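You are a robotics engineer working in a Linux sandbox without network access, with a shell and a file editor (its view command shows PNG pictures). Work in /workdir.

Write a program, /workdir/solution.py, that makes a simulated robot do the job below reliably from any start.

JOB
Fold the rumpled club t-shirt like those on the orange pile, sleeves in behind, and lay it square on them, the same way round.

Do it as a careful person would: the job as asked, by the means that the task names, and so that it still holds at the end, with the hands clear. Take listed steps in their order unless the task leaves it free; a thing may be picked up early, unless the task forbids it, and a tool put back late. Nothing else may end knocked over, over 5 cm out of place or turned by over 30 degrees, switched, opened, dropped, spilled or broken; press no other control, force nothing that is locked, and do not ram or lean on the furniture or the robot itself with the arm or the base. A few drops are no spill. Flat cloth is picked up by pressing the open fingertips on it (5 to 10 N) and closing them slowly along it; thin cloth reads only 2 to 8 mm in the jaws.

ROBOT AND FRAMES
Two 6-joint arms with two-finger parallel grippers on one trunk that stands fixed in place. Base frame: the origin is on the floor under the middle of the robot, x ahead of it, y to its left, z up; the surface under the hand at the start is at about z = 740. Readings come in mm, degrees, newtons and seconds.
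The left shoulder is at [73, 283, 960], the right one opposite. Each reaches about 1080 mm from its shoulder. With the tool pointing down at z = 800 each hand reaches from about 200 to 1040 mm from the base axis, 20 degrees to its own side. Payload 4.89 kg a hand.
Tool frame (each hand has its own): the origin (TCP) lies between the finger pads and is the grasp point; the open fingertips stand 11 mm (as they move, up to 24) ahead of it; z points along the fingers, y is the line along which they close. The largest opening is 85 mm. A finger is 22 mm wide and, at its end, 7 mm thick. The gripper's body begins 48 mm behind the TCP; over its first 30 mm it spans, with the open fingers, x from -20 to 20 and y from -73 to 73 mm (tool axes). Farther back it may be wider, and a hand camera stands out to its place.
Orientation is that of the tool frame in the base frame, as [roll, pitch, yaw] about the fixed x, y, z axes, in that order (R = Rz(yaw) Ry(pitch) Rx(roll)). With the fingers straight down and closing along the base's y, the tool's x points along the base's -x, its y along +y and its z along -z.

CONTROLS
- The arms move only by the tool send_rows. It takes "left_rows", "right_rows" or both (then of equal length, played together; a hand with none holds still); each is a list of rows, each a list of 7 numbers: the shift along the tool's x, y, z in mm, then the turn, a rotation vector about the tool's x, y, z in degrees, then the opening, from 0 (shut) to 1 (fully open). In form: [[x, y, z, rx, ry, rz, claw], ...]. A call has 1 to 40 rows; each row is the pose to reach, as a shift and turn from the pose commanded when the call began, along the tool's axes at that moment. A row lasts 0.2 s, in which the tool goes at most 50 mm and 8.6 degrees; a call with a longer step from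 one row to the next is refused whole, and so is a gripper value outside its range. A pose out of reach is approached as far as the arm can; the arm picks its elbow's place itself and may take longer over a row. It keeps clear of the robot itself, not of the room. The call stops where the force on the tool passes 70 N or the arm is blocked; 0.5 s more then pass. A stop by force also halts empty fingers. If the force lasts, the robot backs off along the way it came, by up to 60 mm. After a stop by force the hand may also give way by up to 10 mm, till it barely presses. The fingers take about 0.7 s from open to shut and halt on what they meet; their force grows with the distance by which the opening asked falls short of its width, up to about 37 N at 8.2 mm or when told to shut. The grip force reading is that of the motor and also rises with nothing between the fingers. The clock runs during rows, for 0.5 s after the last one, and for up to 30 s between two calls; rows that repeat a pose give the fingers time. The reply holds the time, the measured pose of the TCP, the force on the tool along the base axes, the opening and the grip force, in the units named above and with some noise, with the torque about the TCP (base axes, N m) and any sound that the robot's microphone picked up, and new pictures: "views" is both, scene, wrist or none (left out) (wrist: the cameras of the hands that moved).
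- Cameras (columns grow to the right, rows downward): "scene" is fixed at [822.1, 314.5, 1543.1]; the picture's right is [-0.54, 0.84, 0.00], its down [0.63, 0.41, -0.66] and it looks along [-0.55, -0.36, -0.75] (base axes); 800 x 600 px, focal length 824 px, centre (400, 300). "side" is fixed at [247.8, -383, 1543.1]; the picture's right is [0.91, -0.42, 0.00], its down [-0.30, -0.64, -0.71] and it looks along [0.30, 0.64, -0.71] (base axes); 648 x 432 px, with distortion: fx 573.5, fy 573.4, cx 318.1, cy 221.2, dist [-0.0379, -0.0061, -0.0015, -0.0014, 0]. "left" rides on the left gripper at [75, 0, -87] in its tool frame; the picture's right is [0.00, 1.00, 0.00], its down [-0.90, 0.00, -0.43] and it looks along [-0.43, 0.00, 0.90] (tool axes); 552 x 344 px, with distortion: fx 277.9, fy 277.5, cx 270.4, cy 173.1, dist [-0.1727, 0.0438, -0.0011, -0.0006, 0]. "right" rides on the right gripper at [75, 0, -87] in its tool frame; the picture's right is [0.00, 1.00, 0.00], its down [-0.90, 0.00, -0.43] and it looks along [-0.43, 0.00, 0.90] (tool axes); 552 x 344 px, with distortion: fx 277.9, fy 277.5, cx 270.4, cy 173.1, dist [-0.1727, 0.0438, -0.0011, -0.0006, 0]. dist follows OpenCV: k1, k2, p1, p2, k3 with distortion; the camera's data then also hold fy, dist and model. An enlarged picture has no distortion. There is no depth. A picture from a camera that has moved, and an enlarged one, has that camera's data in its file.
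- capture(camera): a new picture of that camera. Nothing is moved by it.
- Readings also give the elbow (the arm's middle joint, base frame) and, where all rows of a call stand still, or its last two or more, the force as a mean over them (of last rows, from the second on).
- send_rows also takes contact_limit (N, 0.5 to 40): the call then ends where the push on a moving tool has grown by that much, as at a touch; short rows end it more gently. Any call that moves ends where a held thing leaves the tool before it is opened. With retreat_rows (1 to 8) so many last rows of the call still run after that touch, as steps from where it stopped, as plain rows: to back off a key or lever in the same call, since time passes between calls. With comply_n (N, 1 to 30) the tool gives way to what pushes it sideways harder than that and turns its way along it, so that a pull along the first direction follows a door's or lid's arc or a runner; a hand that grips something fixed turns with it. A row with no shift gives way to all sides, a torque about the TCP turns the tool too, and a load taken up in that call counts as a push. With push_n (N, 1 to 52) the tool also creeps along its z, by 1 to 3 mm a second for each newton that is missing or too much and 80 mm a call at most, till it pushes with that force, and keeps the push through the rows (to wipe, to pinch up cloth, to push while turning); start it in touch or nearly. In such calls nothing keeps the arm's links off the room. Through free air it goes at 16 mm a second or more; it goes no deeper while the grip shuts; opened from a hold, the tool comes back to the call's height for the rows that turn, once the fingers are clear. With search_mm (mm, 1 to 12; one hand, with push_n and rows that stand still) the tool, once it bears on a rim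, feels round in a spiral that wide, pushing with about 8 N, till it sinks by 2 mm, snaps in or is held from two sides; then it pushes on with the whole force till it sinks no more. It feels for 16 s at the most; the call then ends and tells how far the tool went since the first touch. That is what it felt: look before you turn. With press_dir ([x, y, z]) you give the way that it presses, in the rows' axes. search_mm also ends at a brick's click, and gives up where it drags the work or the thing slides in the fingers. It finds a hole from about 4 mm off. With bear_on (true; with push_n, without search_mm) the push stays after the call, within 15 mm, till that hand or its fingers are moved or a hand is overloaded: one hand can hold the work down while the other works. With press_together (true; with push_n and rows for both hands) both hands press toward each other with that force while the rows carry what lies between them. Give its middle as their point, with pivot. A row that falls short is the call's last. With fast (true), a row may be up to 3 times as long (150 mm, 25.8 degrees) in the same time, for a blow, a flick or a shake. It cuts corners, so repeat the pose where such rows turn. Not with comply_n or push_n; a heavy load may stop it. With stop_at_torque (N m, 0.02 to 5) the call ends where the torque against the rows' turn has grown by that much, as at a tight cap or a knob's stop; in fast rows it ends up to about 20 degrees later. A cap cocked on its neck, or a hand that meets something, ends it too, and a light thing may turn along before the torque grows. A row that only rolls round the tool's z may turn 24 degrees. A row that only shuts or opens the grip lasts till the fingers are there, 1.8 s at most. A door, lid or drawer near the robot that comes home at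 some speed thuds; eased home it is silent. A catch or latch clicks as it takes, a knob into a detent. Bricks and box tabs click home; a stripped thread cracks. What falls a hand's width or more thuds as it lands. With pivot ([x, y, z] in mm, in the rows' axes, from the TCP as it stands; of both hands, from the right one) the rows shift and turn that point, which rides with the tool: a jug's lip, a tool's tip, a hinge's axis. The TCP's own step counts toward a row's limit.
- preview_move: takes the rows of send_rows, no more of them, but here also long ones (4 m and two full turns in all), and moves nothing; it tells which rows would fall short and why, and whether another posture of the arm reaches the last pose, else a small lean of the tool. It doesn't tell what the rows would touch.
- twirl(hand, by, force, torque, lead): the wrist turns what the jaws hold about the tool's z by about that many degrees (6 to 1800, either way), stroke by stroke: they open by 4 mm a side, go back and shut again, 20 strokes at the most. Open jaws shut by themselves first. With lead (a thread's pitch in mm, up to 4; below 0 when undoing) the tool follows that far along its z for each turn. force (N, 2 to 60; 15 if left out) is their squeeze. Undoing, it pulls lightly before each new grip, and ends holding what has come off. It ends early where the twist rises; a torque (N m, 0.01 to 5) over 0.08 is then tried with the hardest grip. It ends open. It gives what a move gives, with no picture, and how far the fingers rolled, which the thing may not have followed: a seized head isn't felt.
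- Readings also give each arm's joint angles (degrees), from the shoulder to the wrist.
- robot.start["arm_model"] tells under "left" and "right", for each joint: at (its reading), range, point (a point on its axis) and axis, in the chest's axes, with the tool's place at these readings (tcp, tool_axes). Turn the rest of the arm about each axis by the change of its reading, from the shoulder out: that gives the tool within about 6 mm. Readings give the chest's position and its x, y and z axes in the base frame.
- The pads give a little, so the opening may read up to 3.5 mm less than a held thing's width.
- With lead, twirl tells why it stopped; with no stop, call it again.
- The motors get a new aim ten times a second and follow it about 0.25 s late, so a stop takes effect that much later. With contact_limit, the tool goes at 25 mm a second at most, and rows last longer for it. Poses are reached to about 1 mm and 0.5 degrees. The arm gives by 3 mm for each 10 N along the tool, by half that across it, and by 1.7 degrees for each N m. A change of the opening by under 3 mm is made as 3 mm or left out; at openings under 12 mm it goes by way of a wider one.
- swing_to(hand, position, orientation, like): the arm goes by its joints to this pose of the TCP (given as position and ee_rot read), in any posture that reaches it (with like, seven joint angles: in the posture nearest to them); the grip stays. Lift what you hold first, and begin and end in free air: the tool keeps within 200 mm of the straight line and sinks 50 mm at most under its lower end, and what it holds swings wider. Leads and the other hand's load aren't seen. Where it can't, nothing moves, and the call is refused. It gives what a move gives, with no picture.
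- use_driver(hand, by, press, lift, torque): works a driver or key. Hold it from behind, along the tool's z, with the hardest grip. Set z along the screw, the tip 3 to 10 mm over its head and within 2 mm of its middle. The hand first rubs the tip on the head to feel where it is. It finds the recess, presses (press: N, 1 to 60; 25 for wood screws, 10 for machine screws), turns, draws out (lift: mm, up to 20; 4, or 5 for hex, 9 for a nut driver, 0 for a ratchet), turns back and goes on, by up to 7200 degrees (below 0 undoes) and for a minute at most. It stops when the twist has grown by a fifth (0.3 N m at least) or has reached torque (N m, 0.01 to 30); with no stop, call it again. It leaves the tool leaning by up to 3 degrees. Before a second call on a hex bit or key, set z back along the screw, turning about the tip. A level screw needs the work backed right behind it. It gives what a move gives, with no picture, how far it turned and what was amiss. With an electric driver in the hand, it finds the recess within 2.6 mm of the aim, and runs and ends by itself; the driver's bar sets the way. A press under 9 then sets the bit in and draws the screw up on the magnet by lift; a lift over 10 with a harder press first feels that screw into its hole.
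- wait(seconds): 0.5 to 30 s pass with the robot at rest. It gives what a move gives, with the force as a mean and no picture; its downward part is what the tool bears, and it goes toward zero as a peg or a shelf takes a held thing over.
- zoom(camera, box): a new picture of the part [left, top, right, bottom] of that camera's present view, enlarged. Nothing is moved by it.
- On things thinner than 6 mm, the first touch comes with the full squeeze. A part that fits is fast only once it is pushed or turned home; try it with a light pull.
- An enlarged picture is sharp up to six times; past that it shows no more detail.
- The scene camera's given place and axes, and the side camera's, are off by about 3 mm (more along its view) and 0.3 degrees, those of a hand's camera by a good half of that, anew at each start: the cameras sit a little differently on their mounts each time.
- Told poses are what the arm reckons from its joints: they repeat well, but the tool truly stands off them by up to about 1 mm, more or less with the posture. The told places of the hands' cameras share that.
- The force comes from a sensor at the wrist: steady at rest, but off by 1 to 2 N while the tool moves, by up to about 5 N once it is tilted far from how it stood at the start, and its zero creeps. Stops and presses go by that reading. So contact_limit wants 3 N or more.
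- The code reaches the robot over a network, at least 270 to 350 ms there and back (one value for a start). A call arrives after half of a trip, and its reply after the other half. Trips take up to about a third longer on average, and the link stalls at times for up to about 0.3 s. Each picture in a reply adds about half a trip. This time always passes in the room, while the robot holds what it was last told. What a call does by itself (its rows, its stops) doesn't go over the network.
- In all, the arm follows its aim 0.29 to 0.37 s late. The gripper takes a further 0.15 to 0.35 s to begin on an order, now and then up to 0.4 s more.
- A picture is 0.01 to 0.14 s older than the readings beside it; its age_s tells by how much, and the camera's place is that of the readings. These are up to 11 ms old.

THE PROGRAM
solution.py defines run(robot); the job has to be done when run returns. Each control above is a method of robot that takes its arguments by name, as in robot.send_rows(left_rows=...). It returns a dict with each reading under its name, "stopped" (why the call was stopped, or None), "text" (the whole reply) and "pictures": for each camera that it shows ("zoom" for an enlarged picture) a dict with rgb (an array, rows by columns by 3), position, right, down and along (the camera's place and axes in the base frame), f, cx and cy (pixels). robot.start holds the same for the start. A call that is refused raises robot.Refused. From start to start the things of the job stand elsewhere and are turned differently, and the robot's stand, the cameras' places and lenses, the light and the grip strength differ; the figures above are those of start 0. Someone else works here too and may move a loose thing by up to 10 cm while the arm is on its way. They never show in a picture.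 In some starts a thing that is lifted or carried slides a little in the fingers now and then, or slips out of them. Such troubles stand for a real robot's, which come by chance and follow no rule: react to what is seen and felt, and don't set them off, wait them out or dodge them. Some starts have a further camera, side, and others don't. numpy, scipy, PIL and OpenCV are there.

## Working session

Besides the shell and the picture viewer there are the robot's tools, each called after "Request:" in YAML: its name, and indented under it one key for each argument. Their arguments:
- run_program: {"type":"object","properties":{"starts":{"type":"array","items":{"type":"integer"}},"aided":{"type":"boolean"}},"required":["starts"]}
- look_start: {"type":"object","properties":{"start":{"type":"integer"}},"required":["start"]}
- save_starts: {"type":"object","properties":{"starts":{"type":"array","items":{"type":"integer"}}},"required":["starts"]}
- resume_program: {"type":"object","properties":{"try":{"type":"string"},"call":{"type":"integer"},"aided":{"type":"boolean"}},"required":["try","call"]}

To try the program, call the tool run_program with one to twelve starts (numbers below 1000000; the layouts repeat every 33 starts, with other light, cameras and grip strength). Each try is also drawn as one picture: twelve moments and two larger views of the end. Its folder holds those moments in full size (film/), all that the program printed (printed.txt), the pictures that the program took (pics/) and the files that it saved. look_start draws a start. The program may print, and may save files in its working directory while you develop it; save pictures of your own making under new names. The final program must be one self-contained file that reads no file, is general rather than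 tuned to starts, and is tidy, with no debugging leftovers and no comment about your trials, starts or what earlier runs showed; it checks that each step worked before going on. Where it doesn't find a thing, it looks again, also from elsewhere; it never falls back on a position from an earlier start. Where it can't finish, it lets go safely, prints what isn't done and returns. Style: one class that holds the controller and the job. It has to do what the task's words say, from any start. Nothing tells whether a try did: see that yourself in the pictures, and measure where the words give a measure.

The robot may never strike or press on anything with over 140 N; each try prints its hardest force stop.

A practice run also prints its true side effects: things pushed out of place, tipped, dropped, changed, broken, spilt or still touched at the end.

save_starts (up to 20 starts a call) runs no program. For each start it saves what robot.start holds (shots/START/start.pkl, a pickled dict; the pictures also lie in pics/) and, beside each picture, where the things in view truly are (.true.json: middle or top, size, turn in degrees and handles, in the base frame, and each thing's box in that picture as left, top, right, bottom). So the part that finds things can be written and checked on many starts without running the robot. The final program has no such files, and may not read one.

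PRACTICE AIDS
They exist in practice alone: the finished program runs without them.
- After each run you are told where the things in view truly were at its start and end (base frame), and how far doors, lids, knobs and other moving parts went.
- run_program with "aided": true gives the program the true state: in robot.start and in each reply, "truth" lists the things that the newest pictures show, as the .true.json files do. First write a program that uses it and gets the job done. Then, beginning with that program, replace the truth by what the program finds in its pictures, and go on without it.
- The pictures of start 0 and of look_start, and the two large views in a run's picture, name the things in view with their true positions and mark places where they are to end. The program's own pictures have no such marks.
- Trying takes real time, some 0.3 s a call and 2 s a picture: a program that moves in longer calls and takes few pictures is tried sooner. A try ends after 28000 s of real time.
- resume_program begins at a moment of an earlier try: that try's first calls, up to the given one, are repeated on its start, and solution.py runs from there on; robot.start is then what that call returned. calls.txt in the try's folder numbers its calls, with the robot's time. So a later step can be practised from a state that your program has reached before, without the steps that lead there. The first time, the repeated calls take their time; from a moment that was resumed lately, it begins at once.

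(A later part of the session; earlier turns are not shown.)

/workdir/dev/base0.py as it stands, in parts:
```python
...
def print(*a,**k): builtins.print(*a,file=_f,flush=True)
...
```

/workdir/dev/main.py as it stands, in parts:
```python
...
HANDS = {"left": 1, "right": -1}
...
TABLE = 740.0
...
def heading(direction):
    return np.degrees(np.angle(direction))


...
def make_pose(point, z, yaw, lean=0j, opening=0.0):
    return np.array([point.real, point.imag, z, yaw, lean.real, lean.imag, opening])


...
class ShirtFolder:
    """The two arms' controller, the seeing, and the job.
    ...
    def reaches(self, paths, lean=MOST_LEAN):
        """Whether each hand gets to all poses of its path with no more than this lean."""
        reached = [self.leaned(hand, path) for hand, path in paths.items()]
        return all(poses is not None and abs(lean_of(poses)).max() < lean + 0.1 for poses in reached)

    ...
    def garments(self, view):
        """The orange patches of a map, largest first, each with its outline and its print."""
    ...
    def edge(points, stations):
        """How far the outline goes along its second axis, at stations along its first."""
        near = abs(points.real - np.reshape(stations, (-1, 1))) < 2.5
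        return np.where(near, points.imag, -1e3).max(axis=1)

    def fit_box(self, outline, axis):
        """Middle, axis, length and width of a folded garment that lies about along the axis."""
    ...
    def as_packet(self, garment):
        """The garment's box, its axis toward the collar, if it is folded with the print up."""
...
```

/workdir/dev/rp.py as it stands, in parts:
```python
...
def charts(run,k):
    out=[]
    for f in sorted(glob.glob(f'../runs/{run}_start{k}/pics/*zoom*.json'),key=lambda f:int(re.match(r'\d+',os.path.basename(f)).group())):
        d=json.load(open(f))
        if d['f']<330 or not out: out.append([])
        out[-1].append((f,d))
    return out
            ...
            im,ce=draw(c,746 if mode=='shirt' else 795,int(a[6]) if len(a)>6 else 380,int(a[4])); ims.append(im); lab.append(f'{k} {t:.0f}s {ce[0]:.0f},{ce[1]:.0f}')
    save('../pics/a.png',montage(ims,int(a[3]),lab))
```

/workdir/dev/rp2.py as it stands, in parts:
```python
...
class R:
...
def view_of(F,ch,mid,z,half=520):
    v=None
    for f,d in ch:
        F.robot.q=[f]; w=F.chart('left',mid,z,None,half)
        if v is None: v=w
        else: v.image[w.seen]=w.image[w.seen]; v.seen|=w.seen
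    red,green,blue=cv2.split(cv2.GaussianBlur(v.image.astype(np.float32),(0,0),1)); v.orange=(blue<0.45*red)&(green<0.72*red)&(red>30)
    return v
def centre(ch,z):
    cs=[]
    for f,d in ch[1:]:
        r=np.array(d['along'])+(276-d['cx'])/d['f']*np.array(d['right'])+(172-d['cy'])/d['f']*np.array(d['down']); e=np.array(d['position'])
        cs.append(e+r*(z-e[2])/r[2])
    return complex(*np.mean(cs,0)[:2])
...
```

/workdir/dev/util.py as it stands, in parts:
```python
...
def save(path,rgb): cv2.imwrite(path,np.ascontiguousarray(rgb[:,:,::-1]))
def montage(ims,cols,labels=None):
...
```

View /workdir/pics/b.png

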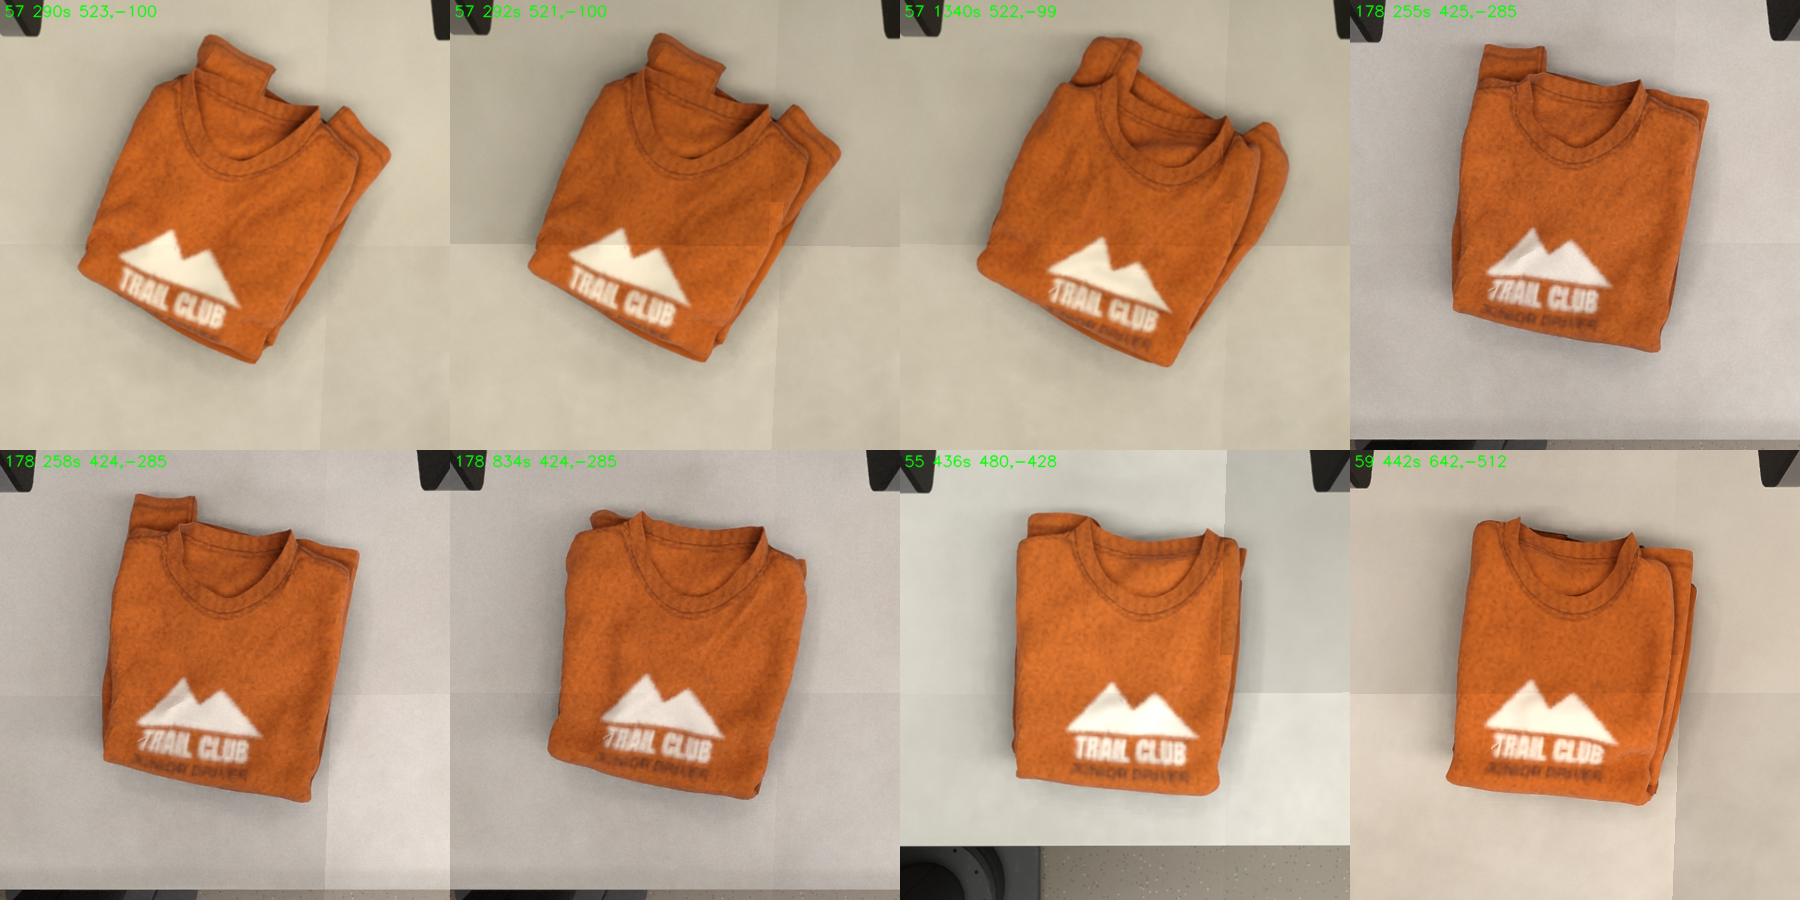

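View /workdir/pics/a.png

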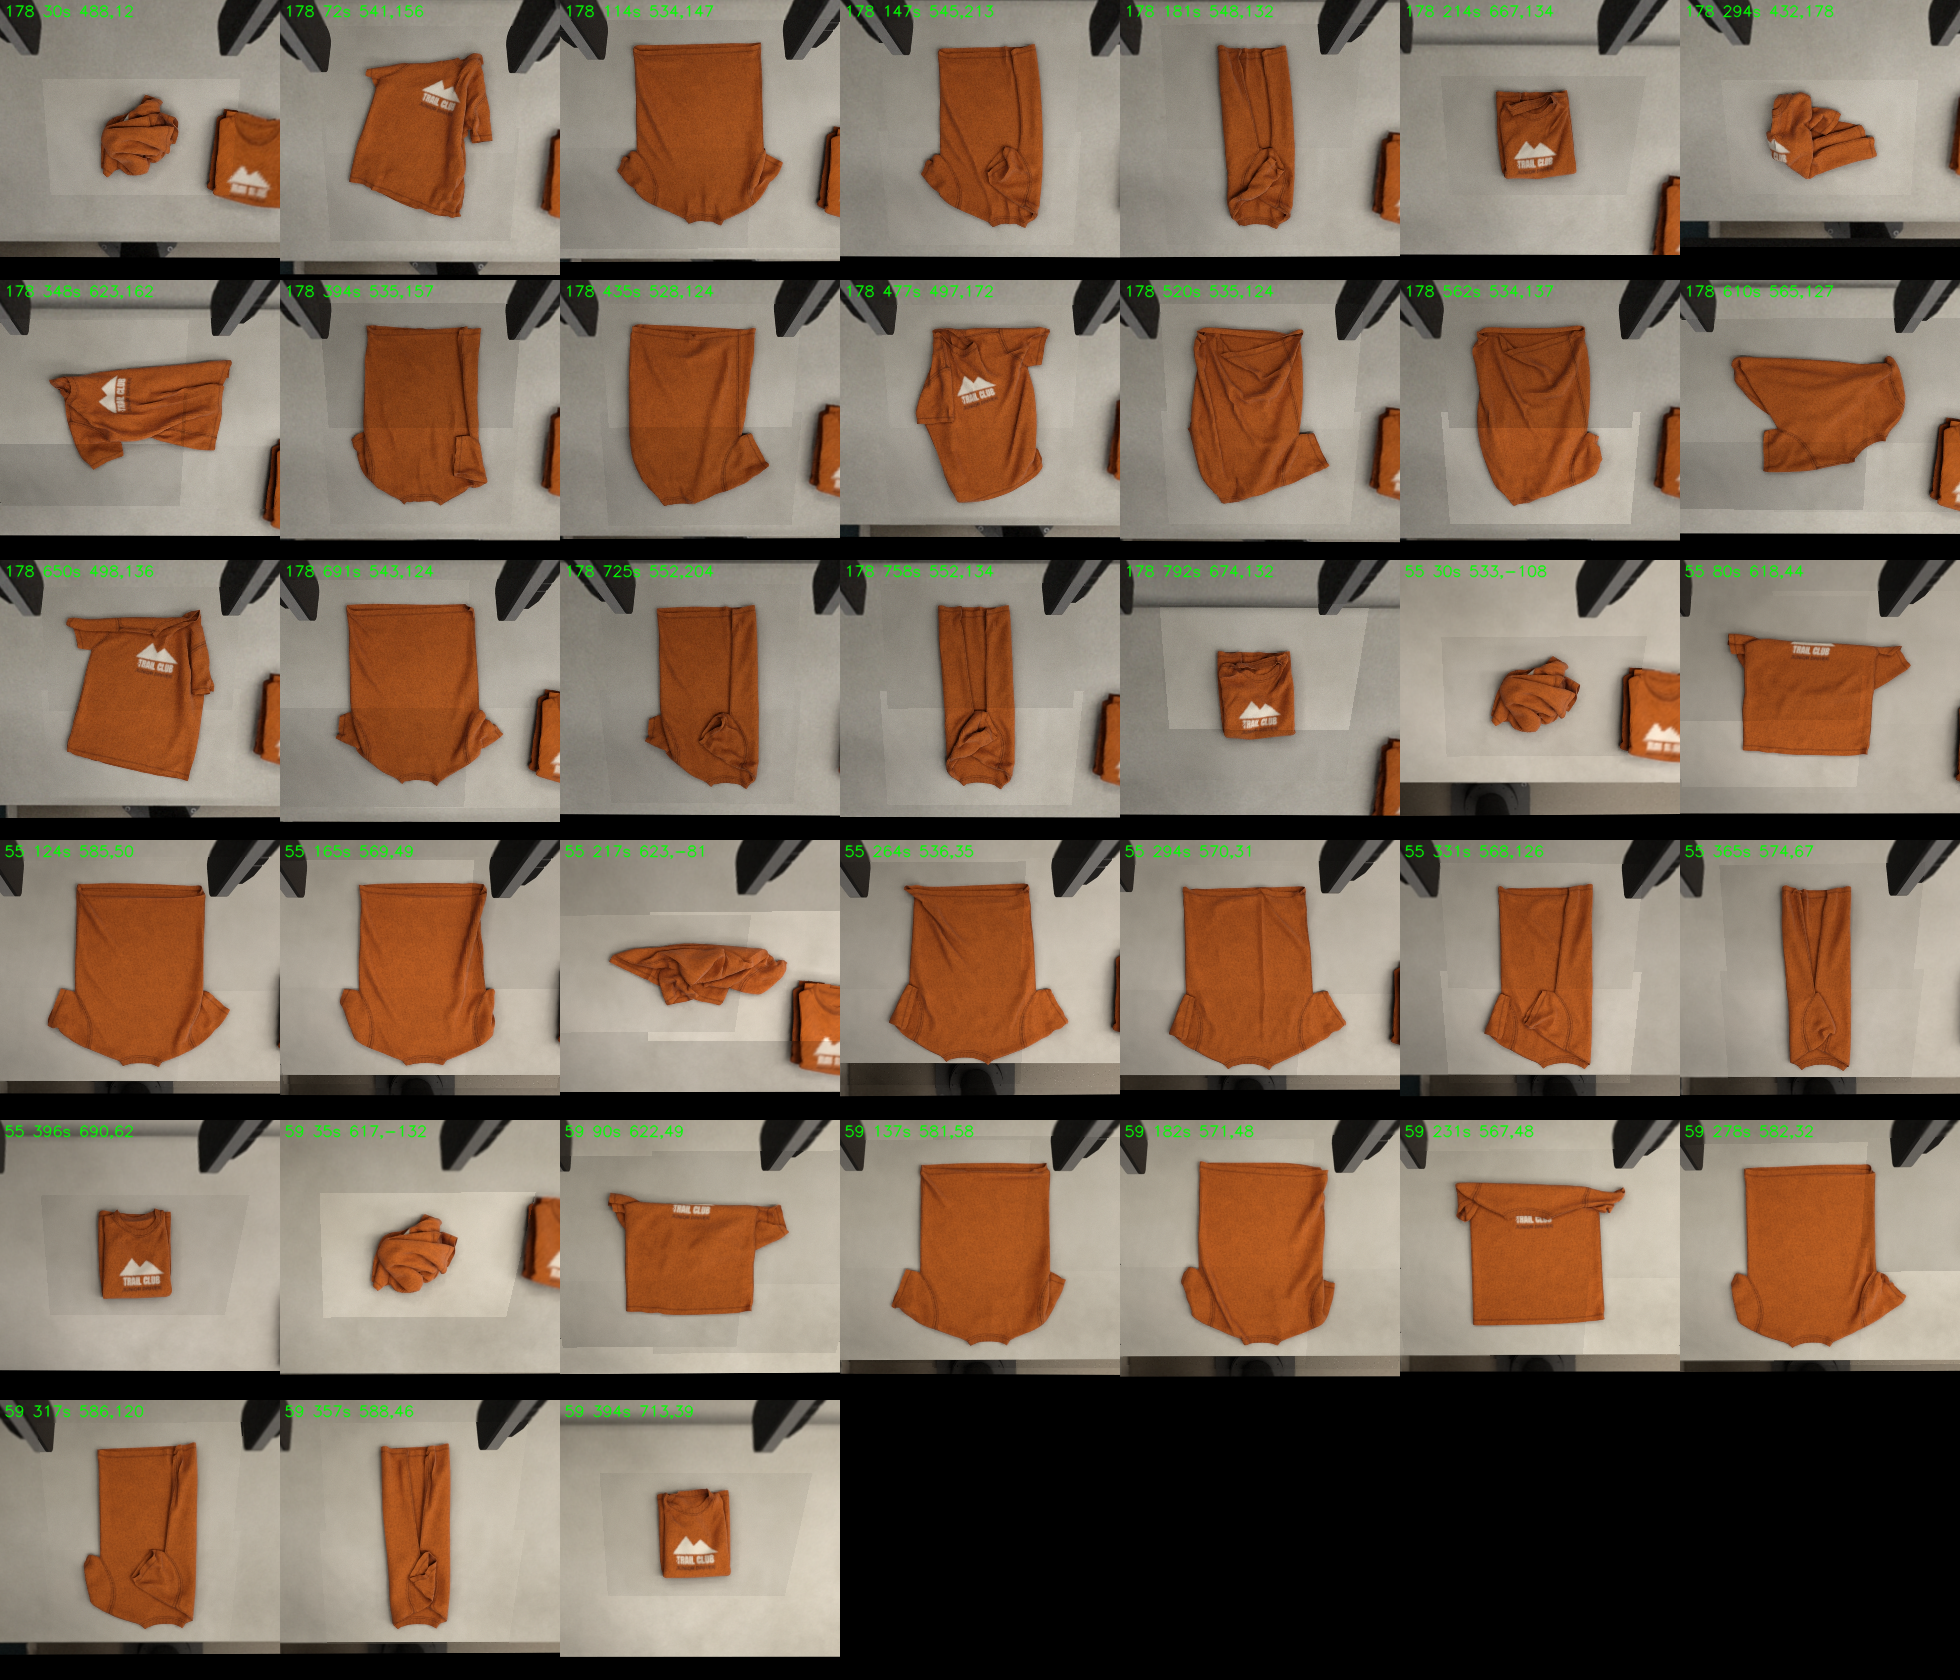

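```bash
cd /workdir/dev; cat > t18.py <<'E'
import glob,re,os,sys
for f in sorted(glob.glob('../runs/*/log.txt')):
    L=open(f).read().split('\n')
    for i,l in enumerate(L):
        if 'EVENT fold_in_half' in l:
            ps=[];pk=None;tr=''
            for m in L[i+1:i+30]:
                if ' play ' in m and '| l' in m and '| r' in m:
                    q=re.findall(r'\[(-?\d+), (-?\d+), (-?\d+), (-?\d+), (-?\d+), (-?\d+)\] w([\d.]+)',m); ps.append((m.split('play')[1].split()[0],'push' in m,q))
                if 'packet' in m: pk=m.split('packet')[1]; break
                if 'TROUBLE' in m: tr='T'
            k=[j for j,p in enumerate(ps) if p[1]]
            if not k: continue
            seq=[(int(p[2][0][0]),int(p[2][0][2]),p[2][0][6],p[2][1][6]) for p in ps[k[0]:k[0]+3]]
            print(f.split('/')[2],tr,seq,pk)
E
python3 t18.py | tail -70; cat t15.py
```

```text
009_start0  [(355, 744, '3.6', '2.3'), (355, 745, '2.3', '2.1'), (740, 758, '2.3', '2.1')]  namespace(middle=np.complex128(668.201098360389+132.99248357960946j), axis=np.complex128(0.9999999803518114+0.00019823313699209675j), length=np.float64(238.20771582217597), width=np.float64(213.99865188331034), sticks_out=np.float64(3.4723527349391787), logo=np.complex128(612.8334150892081+130.5555387772697j))
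009_start1  [(369, 744, '2.0', '4.3'), (749, 761, '1.6', '3.1'), (750, 764, '31.6', '32.0')]  namespace(middle=np.complex128(683.1064976942843+48.04477247814198j), axis=np.complex128(0.9998960420012909+0.014418917787136928j), length=np.float64(228.9096331975319), width=np.float64(209.35570714350763), sticks_out=np.float64(6.7085223571485955), logo=np.complex128(634.5316466099242+44.38461565713067j))
009_start16  [(371, 743, '2.7', '3.6'), (371, 745, '2.1', '2.7'), (763, 758, '2.1', '2.7')]  namespace(middle=np.complex128(696.0854449361165+126.08797490116767j), axis=np.complex128(0.9994806740346829+0.03222393879052025j), length=np.float64(244.17295242661663), width=np.float64(233.26154768501823), sticks_out=np.float64(4.136554053580738), logo=np.complex128(638.4592760248727+123.07227043722293j))
009_start18  [(464, 744, '2.4', '3.3'), (464, 745, '2.0', '2.9'), (386, 756, '1.5', '2.9')]  namespace(middle=np.complex128(713.0184128421972+398.0193663281417j), axis=np.complex128(0.9894033946447548+0.14519270871994927j), length=np.float64(247.5305500620219), width=np.float64(226.70201511482304), sticks_out=np.float64(7.431207766424421), logo=np.complex128(636.0561792790031+390.040942853519j))
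009_start2 T [(457, 744, '1.6', '4.4'), (456, 745, '0.0', '4.4'), (457, 745, '45.2', '44.4')]  None
009_start2 T [(469, 744, '1.2', '3.6'), (469, 745, '44.8', '45.2'), (470, 900, '44.8', '45.2')]  None
009_start3  [(352, 744, '2.8', '3.6'), (741, 761, '2.8', '3.6'), (741, 763, '32.0', '31.6')]  namespace(middle=np.complex128(671.0745372890598+60.531859773073116j), axis=np.complex128(0.9977409248219276+0.06717921505558197j), length=np.float64(235.07338499839864), width=np.float64(211.4311416642549), sticks_out=np.float64(2.465114437283063), logo=np.complex128(613.8164362471884+68.08955328692639j))
009_start4  [(407, 744, '2.0', '4.4'), (406, 745, '1.6', '3.6'), (800, 760, '1.6', '3.6')]  namespace(middle=np.complex128(731.6350091929841+58.51554095474872j), axis=np.complex128(0.9972426041497999+0.07421043369045446j), length=np.float64(239.96637032206257), width=np.float64(212.42698740321407), sticks_out=np.float64(5.490887993797045), logo=np.complex128(670.4706227292406+61.24622217864385j))
009_start5  [(357, 744, '2.0', '3.5'), (738, 761, '2.0', '2.9'), (738, 764, '31.9', '31.6')]  namespace(middle=np.complex128(670.9419225507041+44.88895545397595j), axis=np.complex128(0.9982071017499439+0.0598546741364249j), length=np.float64(236.5992459148328), width=np.float64(207.5827181358988), sticks_out=np.float64(9.793429841748974), logo=np.complex128(609.7622266168756+39.16001749492477j))
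009_start6  [(355, 744, '3.2', '3.6'), (355, 745, '2.2', '2.5'), (747, 759, '1.4', '2.5')]  namespace(middle=np.complex128(679.692558042103+59.202196208843155j), axis=np.complex128(0.9996543949688133+0.02628860246448233j), length=np.float64(234.15271141994697), width=np.float64(208.14371911580156), sticks_out=np.float64(7.557036736267861), logo=np.complex128(621.8611918909517+60.92013900896467j))
009_start8 T [(362, 744, '1.6', '3.1'), (362, 745, '0.0', '2.1'), (363, 745, '45.5', '44.7')]  None
009_start8  [(367, 744, '2.9', '3.6'), (367, 746, '1.6', '2.3'), (757, 757, '1.6', '2.3')]  namespace(middle=np.complex128(677.4044639436723+111.34795090440326j), axis=np.complex128(0.9999493358511662+0.010066068289605353j), length=np.float64(235.4978437730474), width=np.float64(211.09545254133855), sticks_out=np.float64(2.170997215810928), logo=np.complex128(621.2510646108595+113.97551859259426j))
009_start9  [(347, 743, '2.7', '2.7'), (346, 744, '2.0', '2.4'), (735, 760, '2.4', '2.0')]  namespace(middle=np.complex128(664.5943470099784+123.01312912775994j), axis=np.complex128(0.9933719700335844+0.11494402616750504j), length=np.float64(241.96659882969112), width=np.float64(224.2278456409138), sticks_out=np.float64(9.93261270244443), logo=np.complex128(595.279853858775+125.78647196461327j))
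011_start0  [(373, 744, '4.4', '4.4'), (373, 745, '3.1', '3.9'), (747, 759, '3.1', '3.9')]  namespace(middle=np.complex128(679.9114207447873+133.1179531187528j), axis=np.complex128(0.999979622962207+0.006383859362715355j), length=np.float64(236.4806070098336), width=np.float64(207.02446743573282), sticks_out=np.float64(4.186300284023133), logo=np.complex128(615.7297461160493+129.75908857922275j))
011_start1  [(365, 743, '3.5', '3.5'), (744, 760, '3.5', '3.5'), (744, 763, '31.6', '31.6')]  namespace(middle=np.complex128(678.3775789046186+66.41525532539048j), axis=np.complex128(0.9997069365064244+0.024208285791029734j), length=np.float64(233.6705340540918), width=np.float64(197.0466044076668), sticks_out=np.float64(6.220466015243289), logo=np.complex128(626.9331645085796+70.01044584038016j))
011_start11  [(343, 744, '3.6', '4.4'), (734, 761, '3.6', '4.4'), (733, 764, '32.5', '32.5')]  namespace(middle=np.complex128(662.6934722979847+61.97886512278527j), axis=np.complex128(0.9986237356457337+0.052446492780352266j), length=np.float64(236.3548908678223), width=np.float64(194.33030506302828), sticks_out=np.float64(3.0660855629154895), logo=np.complex128(611.4229027929338+64.61565724968989j))
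011_start13  [(350, 744, '4.0', '3.6'), (732, 761, '2.9', '3.6'), (732, 764, '31.9', '31.6')]  namespace(middle=np.complex128(667.1154674171902+140.26121608607795j), axis=np.complex128(0.9959046621232189+0.09040964528874486j), length=np.float64(236.74025923996805), width=np.float64(194.22516446441898), sticks_out=np.float64(5.387079758480397), logo=np.complex128(602.5530516459249+143.50991778087456j))
011_start17  [(399, 744, '3.7', '4.4'), (787, 760, '3.3', '4.4'), (786, 764, '32.6', '32.6')]  namespace(middle=np.complex128(720.6737096778983+136.96253188730256j), axis=np.complex128(0.9993156266467751+0.03699024654639916j), length=np.float64(236.66149332559843), width=np.float64(187.5315002491272), sticks_out=np.float64(9.109365069629973), logo=np.complex128(671.4614568163578+133.24516661410325j))
011_start3  [(348, 744, '3.6', '3.6'), (733, 761, '3.6', '3.6'), (733, 764, '31.6', '32.4')]  namespace(middle=np.complex128(667.0041601686618+55.79548683945783j), axis=np.complex128(0.9964164083103201+0.08458333908023194j), length=np.float64(233.2241623374407), width=np.float64(190.81021304807888), sticks_out=np.float64(6.672791241006237), logo=np.complex128(608.1980771936533+57.72339201698708j))
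011_start7  [(368, 744, '4.5', '4.9'), (368, 745, '3.5', '4.9'), (750, 759, '3.5', '4.9')]  namespace(middle=np.complex128(678.4043757013063+48.762660187009836j), axis=np.complex128(0.9997397900753635+0.02281122837700583j), length=np.float64(241.50613665894548), width=np.float64(217.28113913969975), sticks_out=np.float64(12.113253672369751), logo=np.complex128(612.93875262195+52.992525692882566j))
011_start8  [(359, 744, '3.6', '4.7'), (765, 761, '2.1', '4.4'), (764, 764, '32.0', '31.7')]  namespace(middle=np.complex128(680.8783438304116+97.41396893887936j), axis=np.complex128(0.999679377168584+0.025320799036194122j), length=np.float64(232.69522428791151), width=np.float64(202.80948753569635), sticks_out=np.float64(2.8882190237754344), logo=np.complex128(626.7425005444725+102.1532026532364j))
014_start12  [(357, 744, '4.0', '4.4'), (745, 758, '2.9', '4.4'), (744, 760, '31.6', '32.4')]  (228, 191, 2) edge 353
014_start15  [(549, 744, '6.7', '4.5'), (470, 755, '6.7', '4.5'), (836, 763, '6.7', '4.5')]  (228, 203, 5) edge 215
014_start16  [(354, 744, '3.6', '4.4'), (755, 761, '3.6', '3.6'), (755, 764, '32.3', '32.3')]  (235, 197, 3) edge 351
014_start18  [(467, 744, '4.8', '4.0'), (418, 756, '4.4', '4.0'), (790, 762, '4.4', '4.0')]  (235, 194, 4) edge 263
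014_start19  [(359, 744, '4.0', '5.5'), (738, 760, '4.0', '5.3'), (738, 762, '31.9', '32.3')]  (235, 200, 5) edge 298
014_start2  [(468, 742, '4.0', '4.0'), (848, 760, '4.0', '4.0'), (848, 763, '32.0', '32.0')]  (225, 179, 4) edge 303
014_start4  [(420, 743, '3.6', '4.0'), (790, 759, '3.6', '4.0'), (790, 761, '31.6', '31.6')]  (234, 197, 3) edge 300
014_start5  [(378, 744, '4.1', '3.5'), (748, 760, '4.1', '3.5'), (748, 762, '31.9', '31.6')]  (237, 202, 5) edge 354
014_start6  [(369, 743, '4.3', '4.0'), (745, 760, '4.0', '3.6'), (745, 762, '32.0', '31.7')]  (237, 193, 4) edge 352
014_start9  [(354, 744, '4.1', '4.8'), (745, 760, '2.7', '4.4'), (745, 762, '31.6', '32.5')]  (234, 196, 4) edge 343
015_start35  [(459, 744, '3.6', '3.1'), (420, 756, '2.9', '3.1'), (773, 762, '2.9', '3.1')]  None edge 254
015_start37  [(396, 744, '6.1', '4.8'), (396, 746, '3.8', '3.5'), (798, 756, '3.5', '3.5')]  (239, 202, 5) edge 294
015_start40  [(378, 744, '4.0', '4.0'), (745, 759, '4.0', '4.0'), (745, 762, '32.0', '32.0')]  (232, 204, 4) edge 354
015_start43  [(402, 744, '3.7', '4.4'), (790, 760, '3.7', '3.3'), (790, 763, '31.4', '32.6')]  (235, 215, 8) edge 295
015_start45  [(361, 745, '4.8', '3.6'), (728, 760, '4.1', '3.2'), (729, 763, '32.1', '32.3')]  (245, 201, 10) edge 341
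015_start46  [(369, 743, '4.5', '3.8'), (755, 759, '3.8', '3.8'), (755, 763, '31.8', '31.8')]  (229, 193, 3) edge 357
015_start46  [(383, 743, '3.5', '3.8'), (761, 761, '3.5', '3.8'), (761, 764, '32.5', '31.8')]  (231, 194, 8) edge 360
015_start47  [(415, 745, '4.4', '4.8'), (801, 757, '4.4', '4.8'), (801, 760, '32.5', '31.5')]  (230, 186, 9) edge 306
015_start49  [(357, 744, '6.0', '4.3'), (357, 745, '4.8', '2.8'), (731, 758, '4.8', '2.8')]  (234, 187, 5) edge 342
015_start50  [(412, 744, '3.6', '4.0'), (793, 760, '3.6', '4.0'), (793, 763, '31.5', '31.9')]  (232, 194, 6) edge 302
015_start51  [(452, 744, '2.9', '5.8'), (244, 756, '2.5', '5.0'), (641, 763, '2.5', '5.0')]  (238, 214, 2) edge 102
015_start52  [(378, 744, '4.1', '4.1'), (760, 761, '3.6', '3.6'), (760, 763, '32.0', '31.6')]  (237, 191, 4) edge 313
018_start109  [(399, 744, '4.0', '4.0'), (389, 756, '3.6', '2.9'), (799, 762, '3.6', '2.9')]  (237, 203, 7) edge 299
018_start117  [(453, 744, '4.8', '4.0'), (235, 757, '4.4', '2.8'), (640, 760, '4.4', '2.8')]  (236, 209, 2) edge 91
018_start66  [(350, 744, '7.2', '3.2'), (729, 758, '3.5', '3.2'), (729, 761, '31.7', '32.3')]  (242, 190, 2) edge 339
018_start68  [(465, 744, '3.6', '3.6'), (385, 757, '3.3', '2.6'), (766, 760, '3.6', '2.6')]  (238, 211, 4) edge 230
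018_start68  [(448, 744, '4.0', '4.0'), (368, 756, '3.6', '4.0'), (765, 761, '3.6', '4.0')]  (229, 192, 5) edge 226
018_start69  [(357, 744, '3.6', '4.4'), (745, 761, '3.6', '3.1'), (745, 763, '32.3', '31.9')]  (236, 189, 2) edge 341
018_start74  [(364, 745, '5.1', '2.7'), (752, 760, '5.1', '2.4'), (752, 762, '32.1', '32.4')]  (231, 192, 6) edge 310
018_start76  [(411, 744, '4.4', '4.4'), (401, 756, '4.1', '4.4'), (785, 762, '4.1', '4.4')]  (235, 207, 4) edge 302
018_start77  [(363, 744, '3.3', '3.3'), (753, 758, '3.3', '3.3'), (753, 762, '32.1', '32.1')]  (236, 202, 4) edge 305
018_start84  [(479, 744, '3.5', '4.1'), (271, 757, '2.7', '4.1'), (612, 762, '2.7', '4.1')]  (238, 205, 5) edge 105
019_start133  [(360, 744, '3.6', '4.0'), (747, 760, '3.2', '3.6'), (747, 763, '32.5', '31.6')]  (240, 190, 8) edge 353
019_start134  [(465, 744, '4.4', '4.0'), (376, 755, '4.0', '3.3'), (764, 762, '4.0', '3.3')]  (238, 207, 4) edge 224
019_start136  [(392, 745, '2.3', '3.4'), (392, 746, '1.5', '2.7'), (789, 759, '1.5', '2.7')]  (240, 196, 4) edge 284
019_start139  [(365, 743, '3.6', '4.0'), (748, 759, '3.6', '3.6'), (748, 762, '31.5', '31.5')]  (230, 183, 3) edge 357
019_start142  [(398, 743, '4.0', '4.8'), (780, 758, '2.8', '4.4'), (780, 760, '32.0', '32.4')]  (228, 200, 5) edge 291
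019_start144  [(361, 744, '3.6', '4.4'), (737, 760, '3.6', '4.0'), (737, 763, '31.6', '32.0')]  (234, 201, 6) edge 345
019_start146  [(412, 744, '4.1', '3.7'), (790, 759, '4.1', '3.7'), (790, 761, '32.0', '32.3')]  (238, 194, 2) edge 302
019_start147  [(535, 745, '3.5', '4.3'), (355, 757, '3.5', '3.5'), (740, 761, '3.5', '3.5')]  (239, 217, 7) edge 103
019_start148  [(365, 745, '4.0', '4.0'), (744, 761, '3.7', '4.0'), (744, 763, '32.5', '31.9')]  (236, 198, 4) edge 349
019_start149  [(409, 744, '4.0', '4.4'), (797, 761, '4.0', '4.0'), (797, 763, '32.0', '32.0')]  (237, 195, 2) edge 299
019_start150  [(479, 744, '3.7', '3.7'), (269, 756, '2.4', '3.7'), (617, 763, '2.4', '3.1')]  (236, 222, 3) edge 101
019_start180  [(604, 743, '4.2', '4.9'), (415, 755, '4.2', '3.4'), (662, 762, '4.2', '3.4')]  (237, 202, 6) edge 96
import sys,re
from rp2 import *
# strip / packet / stacked widths from the pictures of any run
def prof(F,g,box,st):
    lo=(g.outline-box.middle)/box.axis
    return F.edge(lo,st),F.edge(lo.conj(),st),lo
for run in sys.argv[1].split(','):
  for dd in sorted(glob.glob(f'../runs/{run}_start*')):
    k=int(dd.split('start')[1]); F=ShirtFolder(R(k%33)); chs=charts(run,k); out=[]; pile=None; last=None
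    for i,c in enumerate(chs):
        if len(c)<2: continue
        eye=np.array(c[0][1]['position']); high=eye[2]>1330
        same=i>0 and np.linalg.norm(np.array(chs[i-1][0][1]['position'])-eye)<2 and len(chs[i-1])>1
        if not high and not same: continue
        z=746 if high else 778 if pile is None else 790
        m=centre(c,z); v=view_of(F,c,m,z,340); gs=F.garments(v)
        if not gs: continue
        g=min(gs,key=lambda g:abs(g.middle-m))
        if not high:
            b=F.as_packet(g)
            if pile is None: pile=b; continue
            if last=='P':
                l,r,lo=prof(F,g,pile,np.array([-80,0,60,90.]))
                out.append(f'END w{(l+r).round().astype(int).tolist()} box{np.ptp(lo.real):.0f}x{np.ptp(lo.imag):.0f} so{b.sticks_out if b else -1:.0f}\n        '); last=None
            continue
        rect=cv2.minAreaRect(np.c_[g.outline.real,g.outline.imag].astype(np.float32)); a,b_=sorted(rect[1])
        if g.logo is None and b_>450 and a<235:
            box=F.fit_box(g.outline,-1+0j); l,r,lo=prof(F,g,box,np.array([-200,0,90,140,170.]))
            s=f'strip{(l+r).round().astype(int).tolist()}'
            if last=='S': out[-1]=s
            else: out.append(s)
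            last='S'
        elif last in('S','P') and g.logo is not None and F.as_packet(g):
            box=F.as_packet(g); l,r,lo=prof(F,g,box,np.array([-80,0,60,90.]))
            out.append(f'pk{(l+r).round().astype(int).tolist()} {box.width:.0f}x{box.length:.0f}'); last='P'
        elif last: out.append('\n        '); last=None
    print(run,f'{k:3d}',' '.join(out).rstrip(),flush=True)
```

```bash
cd /workdir/dev; awk '$2>425 && $2<620' ../runs/027_start57/calls.txt | awk '{printf "%s:%s:%s ", $1,$2,substr($4,1,4)}'; echo; awk '$2>975 && $2<1130' ../runs/027_start57/calls.txt | awk '{printf "%s:%s:%s ", $1,$2,substr($4,1,4)}'; echo; ls ../runs/027_start57/film; cat t17.py; cat rp2.py
```

```text
347:425.1:zoom 348:425.6:zoom 349:426.1:prev 350:428.3:send 351:428.6:zoom 352:429.1:zoom 353:429.6:zoom 354:430.1:zoom 355:430.6:zoom 356:431.1:zoom 357:431.6:prev 358:432.0:prev 359:432.3:prev 360:437.0:send 361:437.3:prev 362:437.6:prev 363:439.0:send 364:442.1:send 365:445.4:send 366:452.0:send 367:452.3:prev 368:452.6:prev 369:452.9:prev 370:456.6:send 371:456.9:prev 372:459.1:send 373:459.5:prev 374:459.8:prev 375:460.2:prev 376:460.5:prev 377:463.7:send 378:464.0:prev 379:468.9:send 380:470.6:send 381:471.0:prev 382:473.6:send 383:473.9:prev 384:478.1:send 385:478.4:zoom 386:478.9:zoom 387:479.4:zoom 388:479.9:zoom 389:480.4:zoom 390:480.9:zoom 391:481.4:prev 392:482.5:send 393:482.8:zoom 394:483.4:zoom 395:483.9:zoom 396:484.4:zoom 397:484.9:zoom 398:485.3:zoom 399:485.9:prev 400:486.2:prev 401:486.5:prev 402:491.9:send 403:492.2:prev 404:492.5:prev 405:493.8:send 406:497.0:send 407:500.3:send 408:502.0:send 409:502.3:prev 410:502.7:prev 411:510.2:send 412:510.5:prev 413:511.9:send 414:512.2:prev 415:516.1:send 416:517.8:send 417:518.1:prev 418:519.5:send 419:519.8:prev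 420:523.8:send 421:524.2:prev 422:527.0:send 423:527.3:zoom 424:527.8:zoom 425:528.3:zoom 426:528.8:zoom 427:529.3:zoom 428:529.8:zoom 429:530.3:zoom 430:530.8:zoom 431:531.3:zoom 432:531.9:prev 433:532.2:prev 434:532.5:prev 435:538.0:send 436:538.3:prev 437:538.6:prev 438:539.9:send 439:543.1:send 440:546.3:send 441:549.1:send 442:549.4:prev 443:550.9:send 444:551.3:prev 445:556.0:send 446:556.3:prev 447:559.7:send 448:560.0:zoom 449:560.5:zoom 450:561.0:zoom 451:561.4:zoom 452:561.9:zoom 453:562.4:zoom 454:562.9:zoom 455:563.4:zoom 456:563.9:zoom 457:564.4:prev 458:564.8:prev 459:565.1:prev 460:565.4:prev 461:569.7:send 462:570.0:prev 463:570.3:prev 464:571.6:send 465:574.8:send 466:578.1:send 467:578.4:prev 468:578.7:prev 469:583.5:send 470:583.8:prev 471:588.6:send 472:589.0:prev 473:589.3:prev 474:589.6:prev 475:590.0:prev 476:590.3:prev 477:590.7:prev 478:591.0:prev 479:591.3:prev 480:591.7:prev 481:592.0:prev 482:592.4:prev 483:592.7:prev 484:593.0:prev 485:593.4:prev 486:593.7:prev 487:594.0:prev 488:594.4:prev 489:594.7:prev 490:595.1:prev 491:596.3:send 492:596.6:prev 493:600.5:send 494:602.8:send 495:603.1:prev 496:604.7:send 497:605.0:prev 498:608.6:send 499:608.9:prev 500:612.4:send 501:612.7:zoom 502:613.1:zoom 503:613.6:zoom 504:614.1:zoom 505:614.6:zoom 506:615.1:zoom 507:615.6:zoom 508:616.1:zoom 509:616.6:zoom 510:617.1:prev 511:617.5:prev 512:617.8:prev 513:618.1:prev 514:618.4:prev 
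814:977.0:send 815:977.3:zoom 816:977.8:zoom 817:978.3:zoom 818:978.8:zoom 819:979.3:zoom 820:979.8:zoom 821:980.3:zoom 822:980.8:zoom 823:981.3:zoom 824:981.8:zoom 825:982.3:zoom 826:982.9:prev 827:983.2:prev 828:987.1:send 829:987.5:prev 830:987.8:prev 831:989.1:send 832:992.2:send 833:1000.5:send 834:1000.9:prev 835:1001.2:prev 836:1005.7:send 837:1006.1:prev 838:1009.9:send 839:1010.3:prev 840:1010.6:prev 841:1011.0:prev 842:1011.3:prev 843:1011.6:prev 844:1012.0:prev 845:1012.4:prev 846:1012.7:prev 847:1013.0:prev 848:1015.8:send 849:1016.1:prev 850:1017.6:send 851:1017.9:prev 852:1022.0:send 853:1024.3:send 854:1024.7:prev 855:1026.3:send 856:1026.7:prev 857:1030.4:send 858:1030.7:prev 859:1033.3:send 860:1033.6:zoom 861:1034.1:zoom 862:1034.6:zoom 863:1035.1:zoom 864:1035.6:zoom 865:1036.1:zoom 866:1036.6:zoom 867:1037.1:zoom 868:1037.6:zoom 869:1038.1:zoom 870:1038.6:zoom 871:1039.1:prev 872:1039.5:prev 873:1039.8:prev 874:1042.9:send 875:1043.2:prev 876:1043.5:prev 877:1044.9:send 878:1048.0:send 879:1051.3:send 880:1051.7:prev 881:1052.0:prev 882:1056.5:send 883:1056.8:prev 884:1059.2:send 885:1059.5:prev 886:1059.9:prev 887:1060.2:prev 888:1063.5:send 889:1063.9:prev 890:1068.9:send 891:1070.6:send 892:1070.9:prev 893:1073.5:send 894:1073.8:prev 895:1078.0:send 896:1078.3:zoom 897:1078.8:zoom 898:1079.3:zoom 899:1079.8:zoom 900:1080.2:zoom 901:1080.7:zoom 902:1081.3:prev 903:1082.6:send 904:1082.9:zoom 905:1083.4:zoom 906:1083.9:zoom 907:1084.4:zoom 908:1084.9:zoom 909:1085.4:zoom 910:1086.0:prev 911:1086.3:prev 912:1086.6:prev 913:1090.3:send 914:1090.7:prev 915:1091.0:prev 916:1092.3:send 917:1095.4:send 918:1098.3:send 919:1100.3:send 920:1100.6:prev 921:1100.9:prev 922:1106.1:send 923:1106.4:prev 924:1108.6:send 925:1108.9:prev 926:1109.2:prev 927:1114.4:send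 928:1116.9:send 929:1117.2:prev 930:1119.0:send 931:1119.3:prev 932:1123.0:send 933:1123.3:zoom 934:1123.8:zoom 935:1124.3:zoom 936:1124.8:zoom 937:1125.3:zoom 938:1125.8:zoom 939:1126.3:zoom 940:1126.8:zoom 941:1127.3:zoom 942:1127.8:zoom 943:1128.3:zoom 944:1128.9:prev 945:1129.2:prev 946:1129.5:prev 
00_0s.png
01_49s.png
02_86s.png
03_147s.png
04_209s.png
05_326s.png
06_460s.png
07_669s.png
08_784s.png
09_970s.png
10_1136s.png
11_1343s.png
import pickle,numpy as np,main_v2
from main import *
class R: start=pickle.load(open('../shots/30/start.pkl','rb'))
G=main_v2.ShirtFolder(R); F=ShirtFolder(R)
names=['upper','elbow','fore','w1','w2','tool']
def gap(l,r,zl):
    P={'left':F.leaned('left',make_pose(l[0],zl,-90,l[1])),'right':F.leaned('right',make_pose(r[0],zl,90,r[1]))}
    if any(p is None for p in P.values()): return '   none   '
    L,Rr=(G.links(h,P[h]) for h in HANDS); radii=np.repeat([58,58,42,42,42,42],9)
    D=(np.linalg.norm(L[:,:,None]-Rr[:,None],axis=3)-radii[:,None]-radii)[0]; i,j=np.unravel_index(D.argmin(),D.shape)
    return f'{D.min():4.0f} {names[i//9][:2]}/{names[j//9][:2]}'
for name,l,r in (('30',263-301j,266-450j),('16',263-215j,266-363j),('24',330+400j,330+255j),('24b',330+477j,330+323j),('24c',380+400j,380+255j),('18',400+600j,400+450j)):
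    for z in (790,870) if l.imag<0 else (740,870):
        print(name,z)
        for s in (0,10,20,32):
            print('  splay',s,*[gap((l,-5+a+1j*s),(r,-5+b-1j*s),z) for a,b in ((0,0),(12,0),(24,0),(0,12),(0,24),(12,12),(24,24),(34,34))],sep=' | ')
import sys
from rp import charts
from util import *
from main import *
P={20:(549,-280,-117,518,93),21:(658,-165,-85,640,163),22:(492,-428,-95,545,-90),23:(540,-308,-98,497,-5),24:(535,-96,-118,510,255),25:(602,-418,-99,606,-46),26:(654,-513,-98,628,-105),27:(516,-412,-96,519,-19),28:(445,-462,-109,532,-25),29:(590,-359,-107,553,19),30:(362,-372,-89,526,-86),31:(554,-277,-76,681,86)}
class R:
    def __init__(s,k): s.start=pickle.load(open(f'../shots/{k}/start.pkl','rb')); s.q=[]
    def zoom(s,**k): return {'pictures':{'zoom':load_pic(s.q.pop(0).replace('.json','.png'))}}
def view_of(F,ch,mid,z,half=520):
    v=None
    for f,d in ch:
        F.robot.q=[f]; w=F.chart('left',mid,z,None,half)
        if v is None: v=w
        else: v.image[w.seen]=w.image[w.seen]; v.seen|=w.seen
    red,green,blue=cv2.split(cv2.GaussianBlur(v.image.astype(np.float32),(0,0),1)); v.orange=(blue<0.45*red)&(green<0.72*red)&(red>30)
    return v
def centre(ch,z):
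    cs=[]
    for f,d in ch[1:]:
        r=np.array(d['along'])+(276-d['cx'])/d['f']*np.array(d['right'])+(172-d['cy'])/d['f']*np.array(d['down']); e=np.array(d['position'])
        cs.append(e+r*(z-e[2])/r[2])
    return complex(*np.mean(cs,0)[:2])
if __name__=='__main__':
  L=json.load(open('layouts.json'))
  for k,p in P.items():
    F=ShirtFolder(R(k)); chs=charts('020',k); heap=complex(*p[3:]); band=np.arange(-200,200,8.)
    v=view_of(F,chs[5],heap,TABLE,800); near=heap.real-F.table_edge(v,heap,-1,band); st=complex(near+230,heap.imag); left=st.imag+F.table_edge(v,st,1j,band)
    st=complex(near+420,heap.imag); far=st.real+F.table_edge(view_of(F,chs[6],st,TABLE,800),st,1,band)
    print(k,[len(c) for c in chs[:8]],round(near),round(left),round(far))
    L[str(k)]=dict(near=float(near),left=float(left),far=float(far),pile=p[:2],yaw=p[2],heap=p[3:])
  json.dump(L,open('layouts.json','w'))
```

View /workdir/runs/027_start57/film.png

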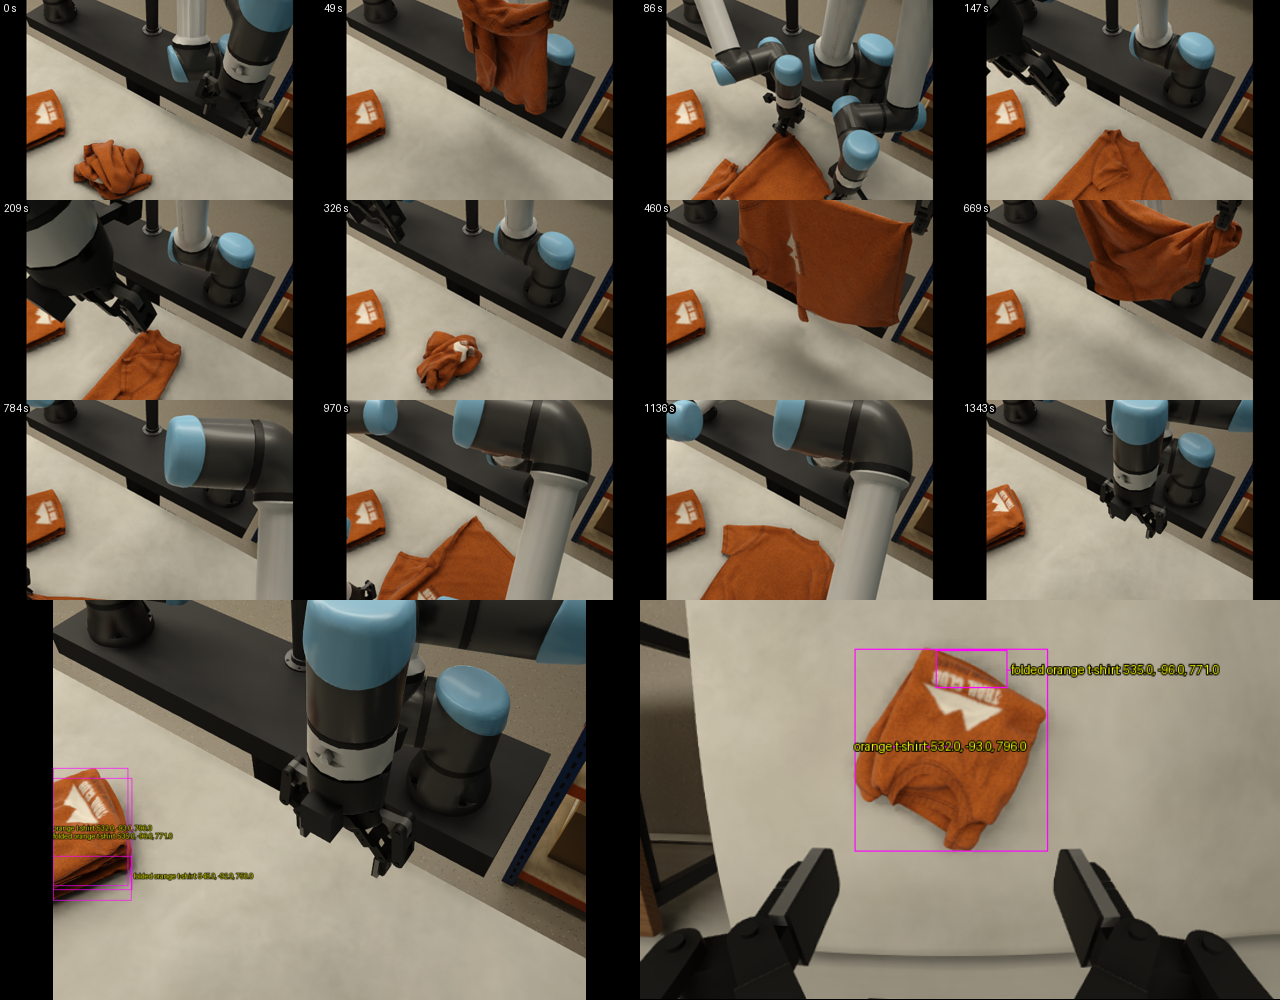

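```bash
cd /workdir/dev; cat > t19.py <<'E'
import sys,re
from rp2 import *
ims=[];lab=[]
for a in sys.argv[1:]:
    run,k=a.split(':'); k=int(k); F=ShirtFolder(R(k%33)); chs=charts(run,k); last=None
    for i,c in enumerate(chs):
        if len(c)<2 or c[0][1]['position'][2]<1330: continue
        m=centre(c,746); v=view_of(F,c,m,746,340); gs=F.garments(v)
        if not gs: continue
        g=min(gs,key=lambda g:abs(g.middle-m))
        rect=cv2.minAreaRect(np.c_[g.outline.real,g.outline.imag].astype(np.float32)); a_,b_=sorted(rect[1])
        if g.logo is None and b_>450 and a_<235: last=(g,v)
        elif last and g.logo is not None and a_<260:
            s,sv=last; strip=F.fit_box(s.outline,-1+0j); box=F.as_packet(g) or F.fit_box(g.outline,1+0j)
            local=(s.outline-strip.middle)/strip.axis; hem,collar=-strip.length/2,local.real.max()
            left,right=F.edge(local,collar-55)[0],-F.edge(local.conj(),collar-55)[0]; half=np.clip((left-right)/2-4,68,77); goals={};sp={}
            for hand,side in HANDS.items():
                aside=side*np.sign(strip.axis.real)*half; sh=(left+right)/2+aside; spot=F.edge(1j*local,-sh)[0]-33; sp[hand]=round(collar-spot)
                goals[hand]=strip.middle+strip.axis*complex(hem+collar-spot-14,aside)
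            for pull in np.arange(0,300,10)*strip.axis:
                if F.reaches({h:[make_pose(go+pull,TABLE+60,0)] for h,go in goals.items()},2): break
            hx=(strip.middle+hem*strip.axis).real; ph=(box.middle+box.axis*box.length/2).real
            print(a,'strip',np.round(strip.middle),round(heading(strip.axis)),'hem',round(hx),'len',round(collar-hem),sp,'pull',round(abs(pull)),'moved',round(hx-ph),'packet',round(box.length),'logo from crease',round(((g.logo-box.middle)/box.axis).real+box.length/2),flush=True)
            for vv in (sv,v):
                ims.append(vv.image[::-1,::-1][60:620,140:540].copy()); lab.append(a)
            last=None
        else: last=None
save('../pics/a.png',montage(ims,6,lab))
E
time python3 t19.py 027:57 020:24 027:178 027:63 027:170 019:134 019:147 019:180
```

```text
027:57 strip (553+337j) 180 hem 796 len 496 {'left': 68, 'right': 56} pull 90 moved 82 packet 251 logo from crease 49
027:57 strip (586+355j) 96 hem 599 len 367 {'left': 1274, 'right': 127} pull 290 moved -36 packet 285 logo from crease 170
020:24 strip (552+340j) -180 hem 792 len 490 {'left': 59, 'right': 56} pull 100 moved 87 packet 240 logo from crease 49
027:178 strip (558+138j) -177 hem 799 len 491 {'left': 63, 'right': 59} pull 0 moved -1 packet 236 logo from crease 60
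027:178 strip (565+140j) -177 hem 807 len 496 {'left': 69, 'right': 49} pull 0 moved 0 packet 237 logo from crease 60
027:63 strip (563+40j) -179 hem 805 len 493 {'left': 46, 'right': 69} pull 0 moved -13 packet 244 logo from crease 69
027:170 strip (561+48j) -178 hem 800 len 487 {'left': 60, 'right': 55} pull 0 moved 0 packet 228 logo from crease 64
019:134 strip (658+221j) -179 hem 895 len 483 {'left': 54, 'right': 56} pull 90 moved 72 packet 238 logo from crease 57
019:147 strip (726+319j) -178 hem 970 len 495 {'left': 61, 'right': 60} pull 250 moved 170 packet 239 logo from crease 47
019:180 strip (730+334j) -177 hem 970 len 491 {'left': 76, 'right': 50} pull 280 moved 180 packet 236 logo from crease 30
real	0m22.388s
user	0m18.753s
sys	0m4.260s
```

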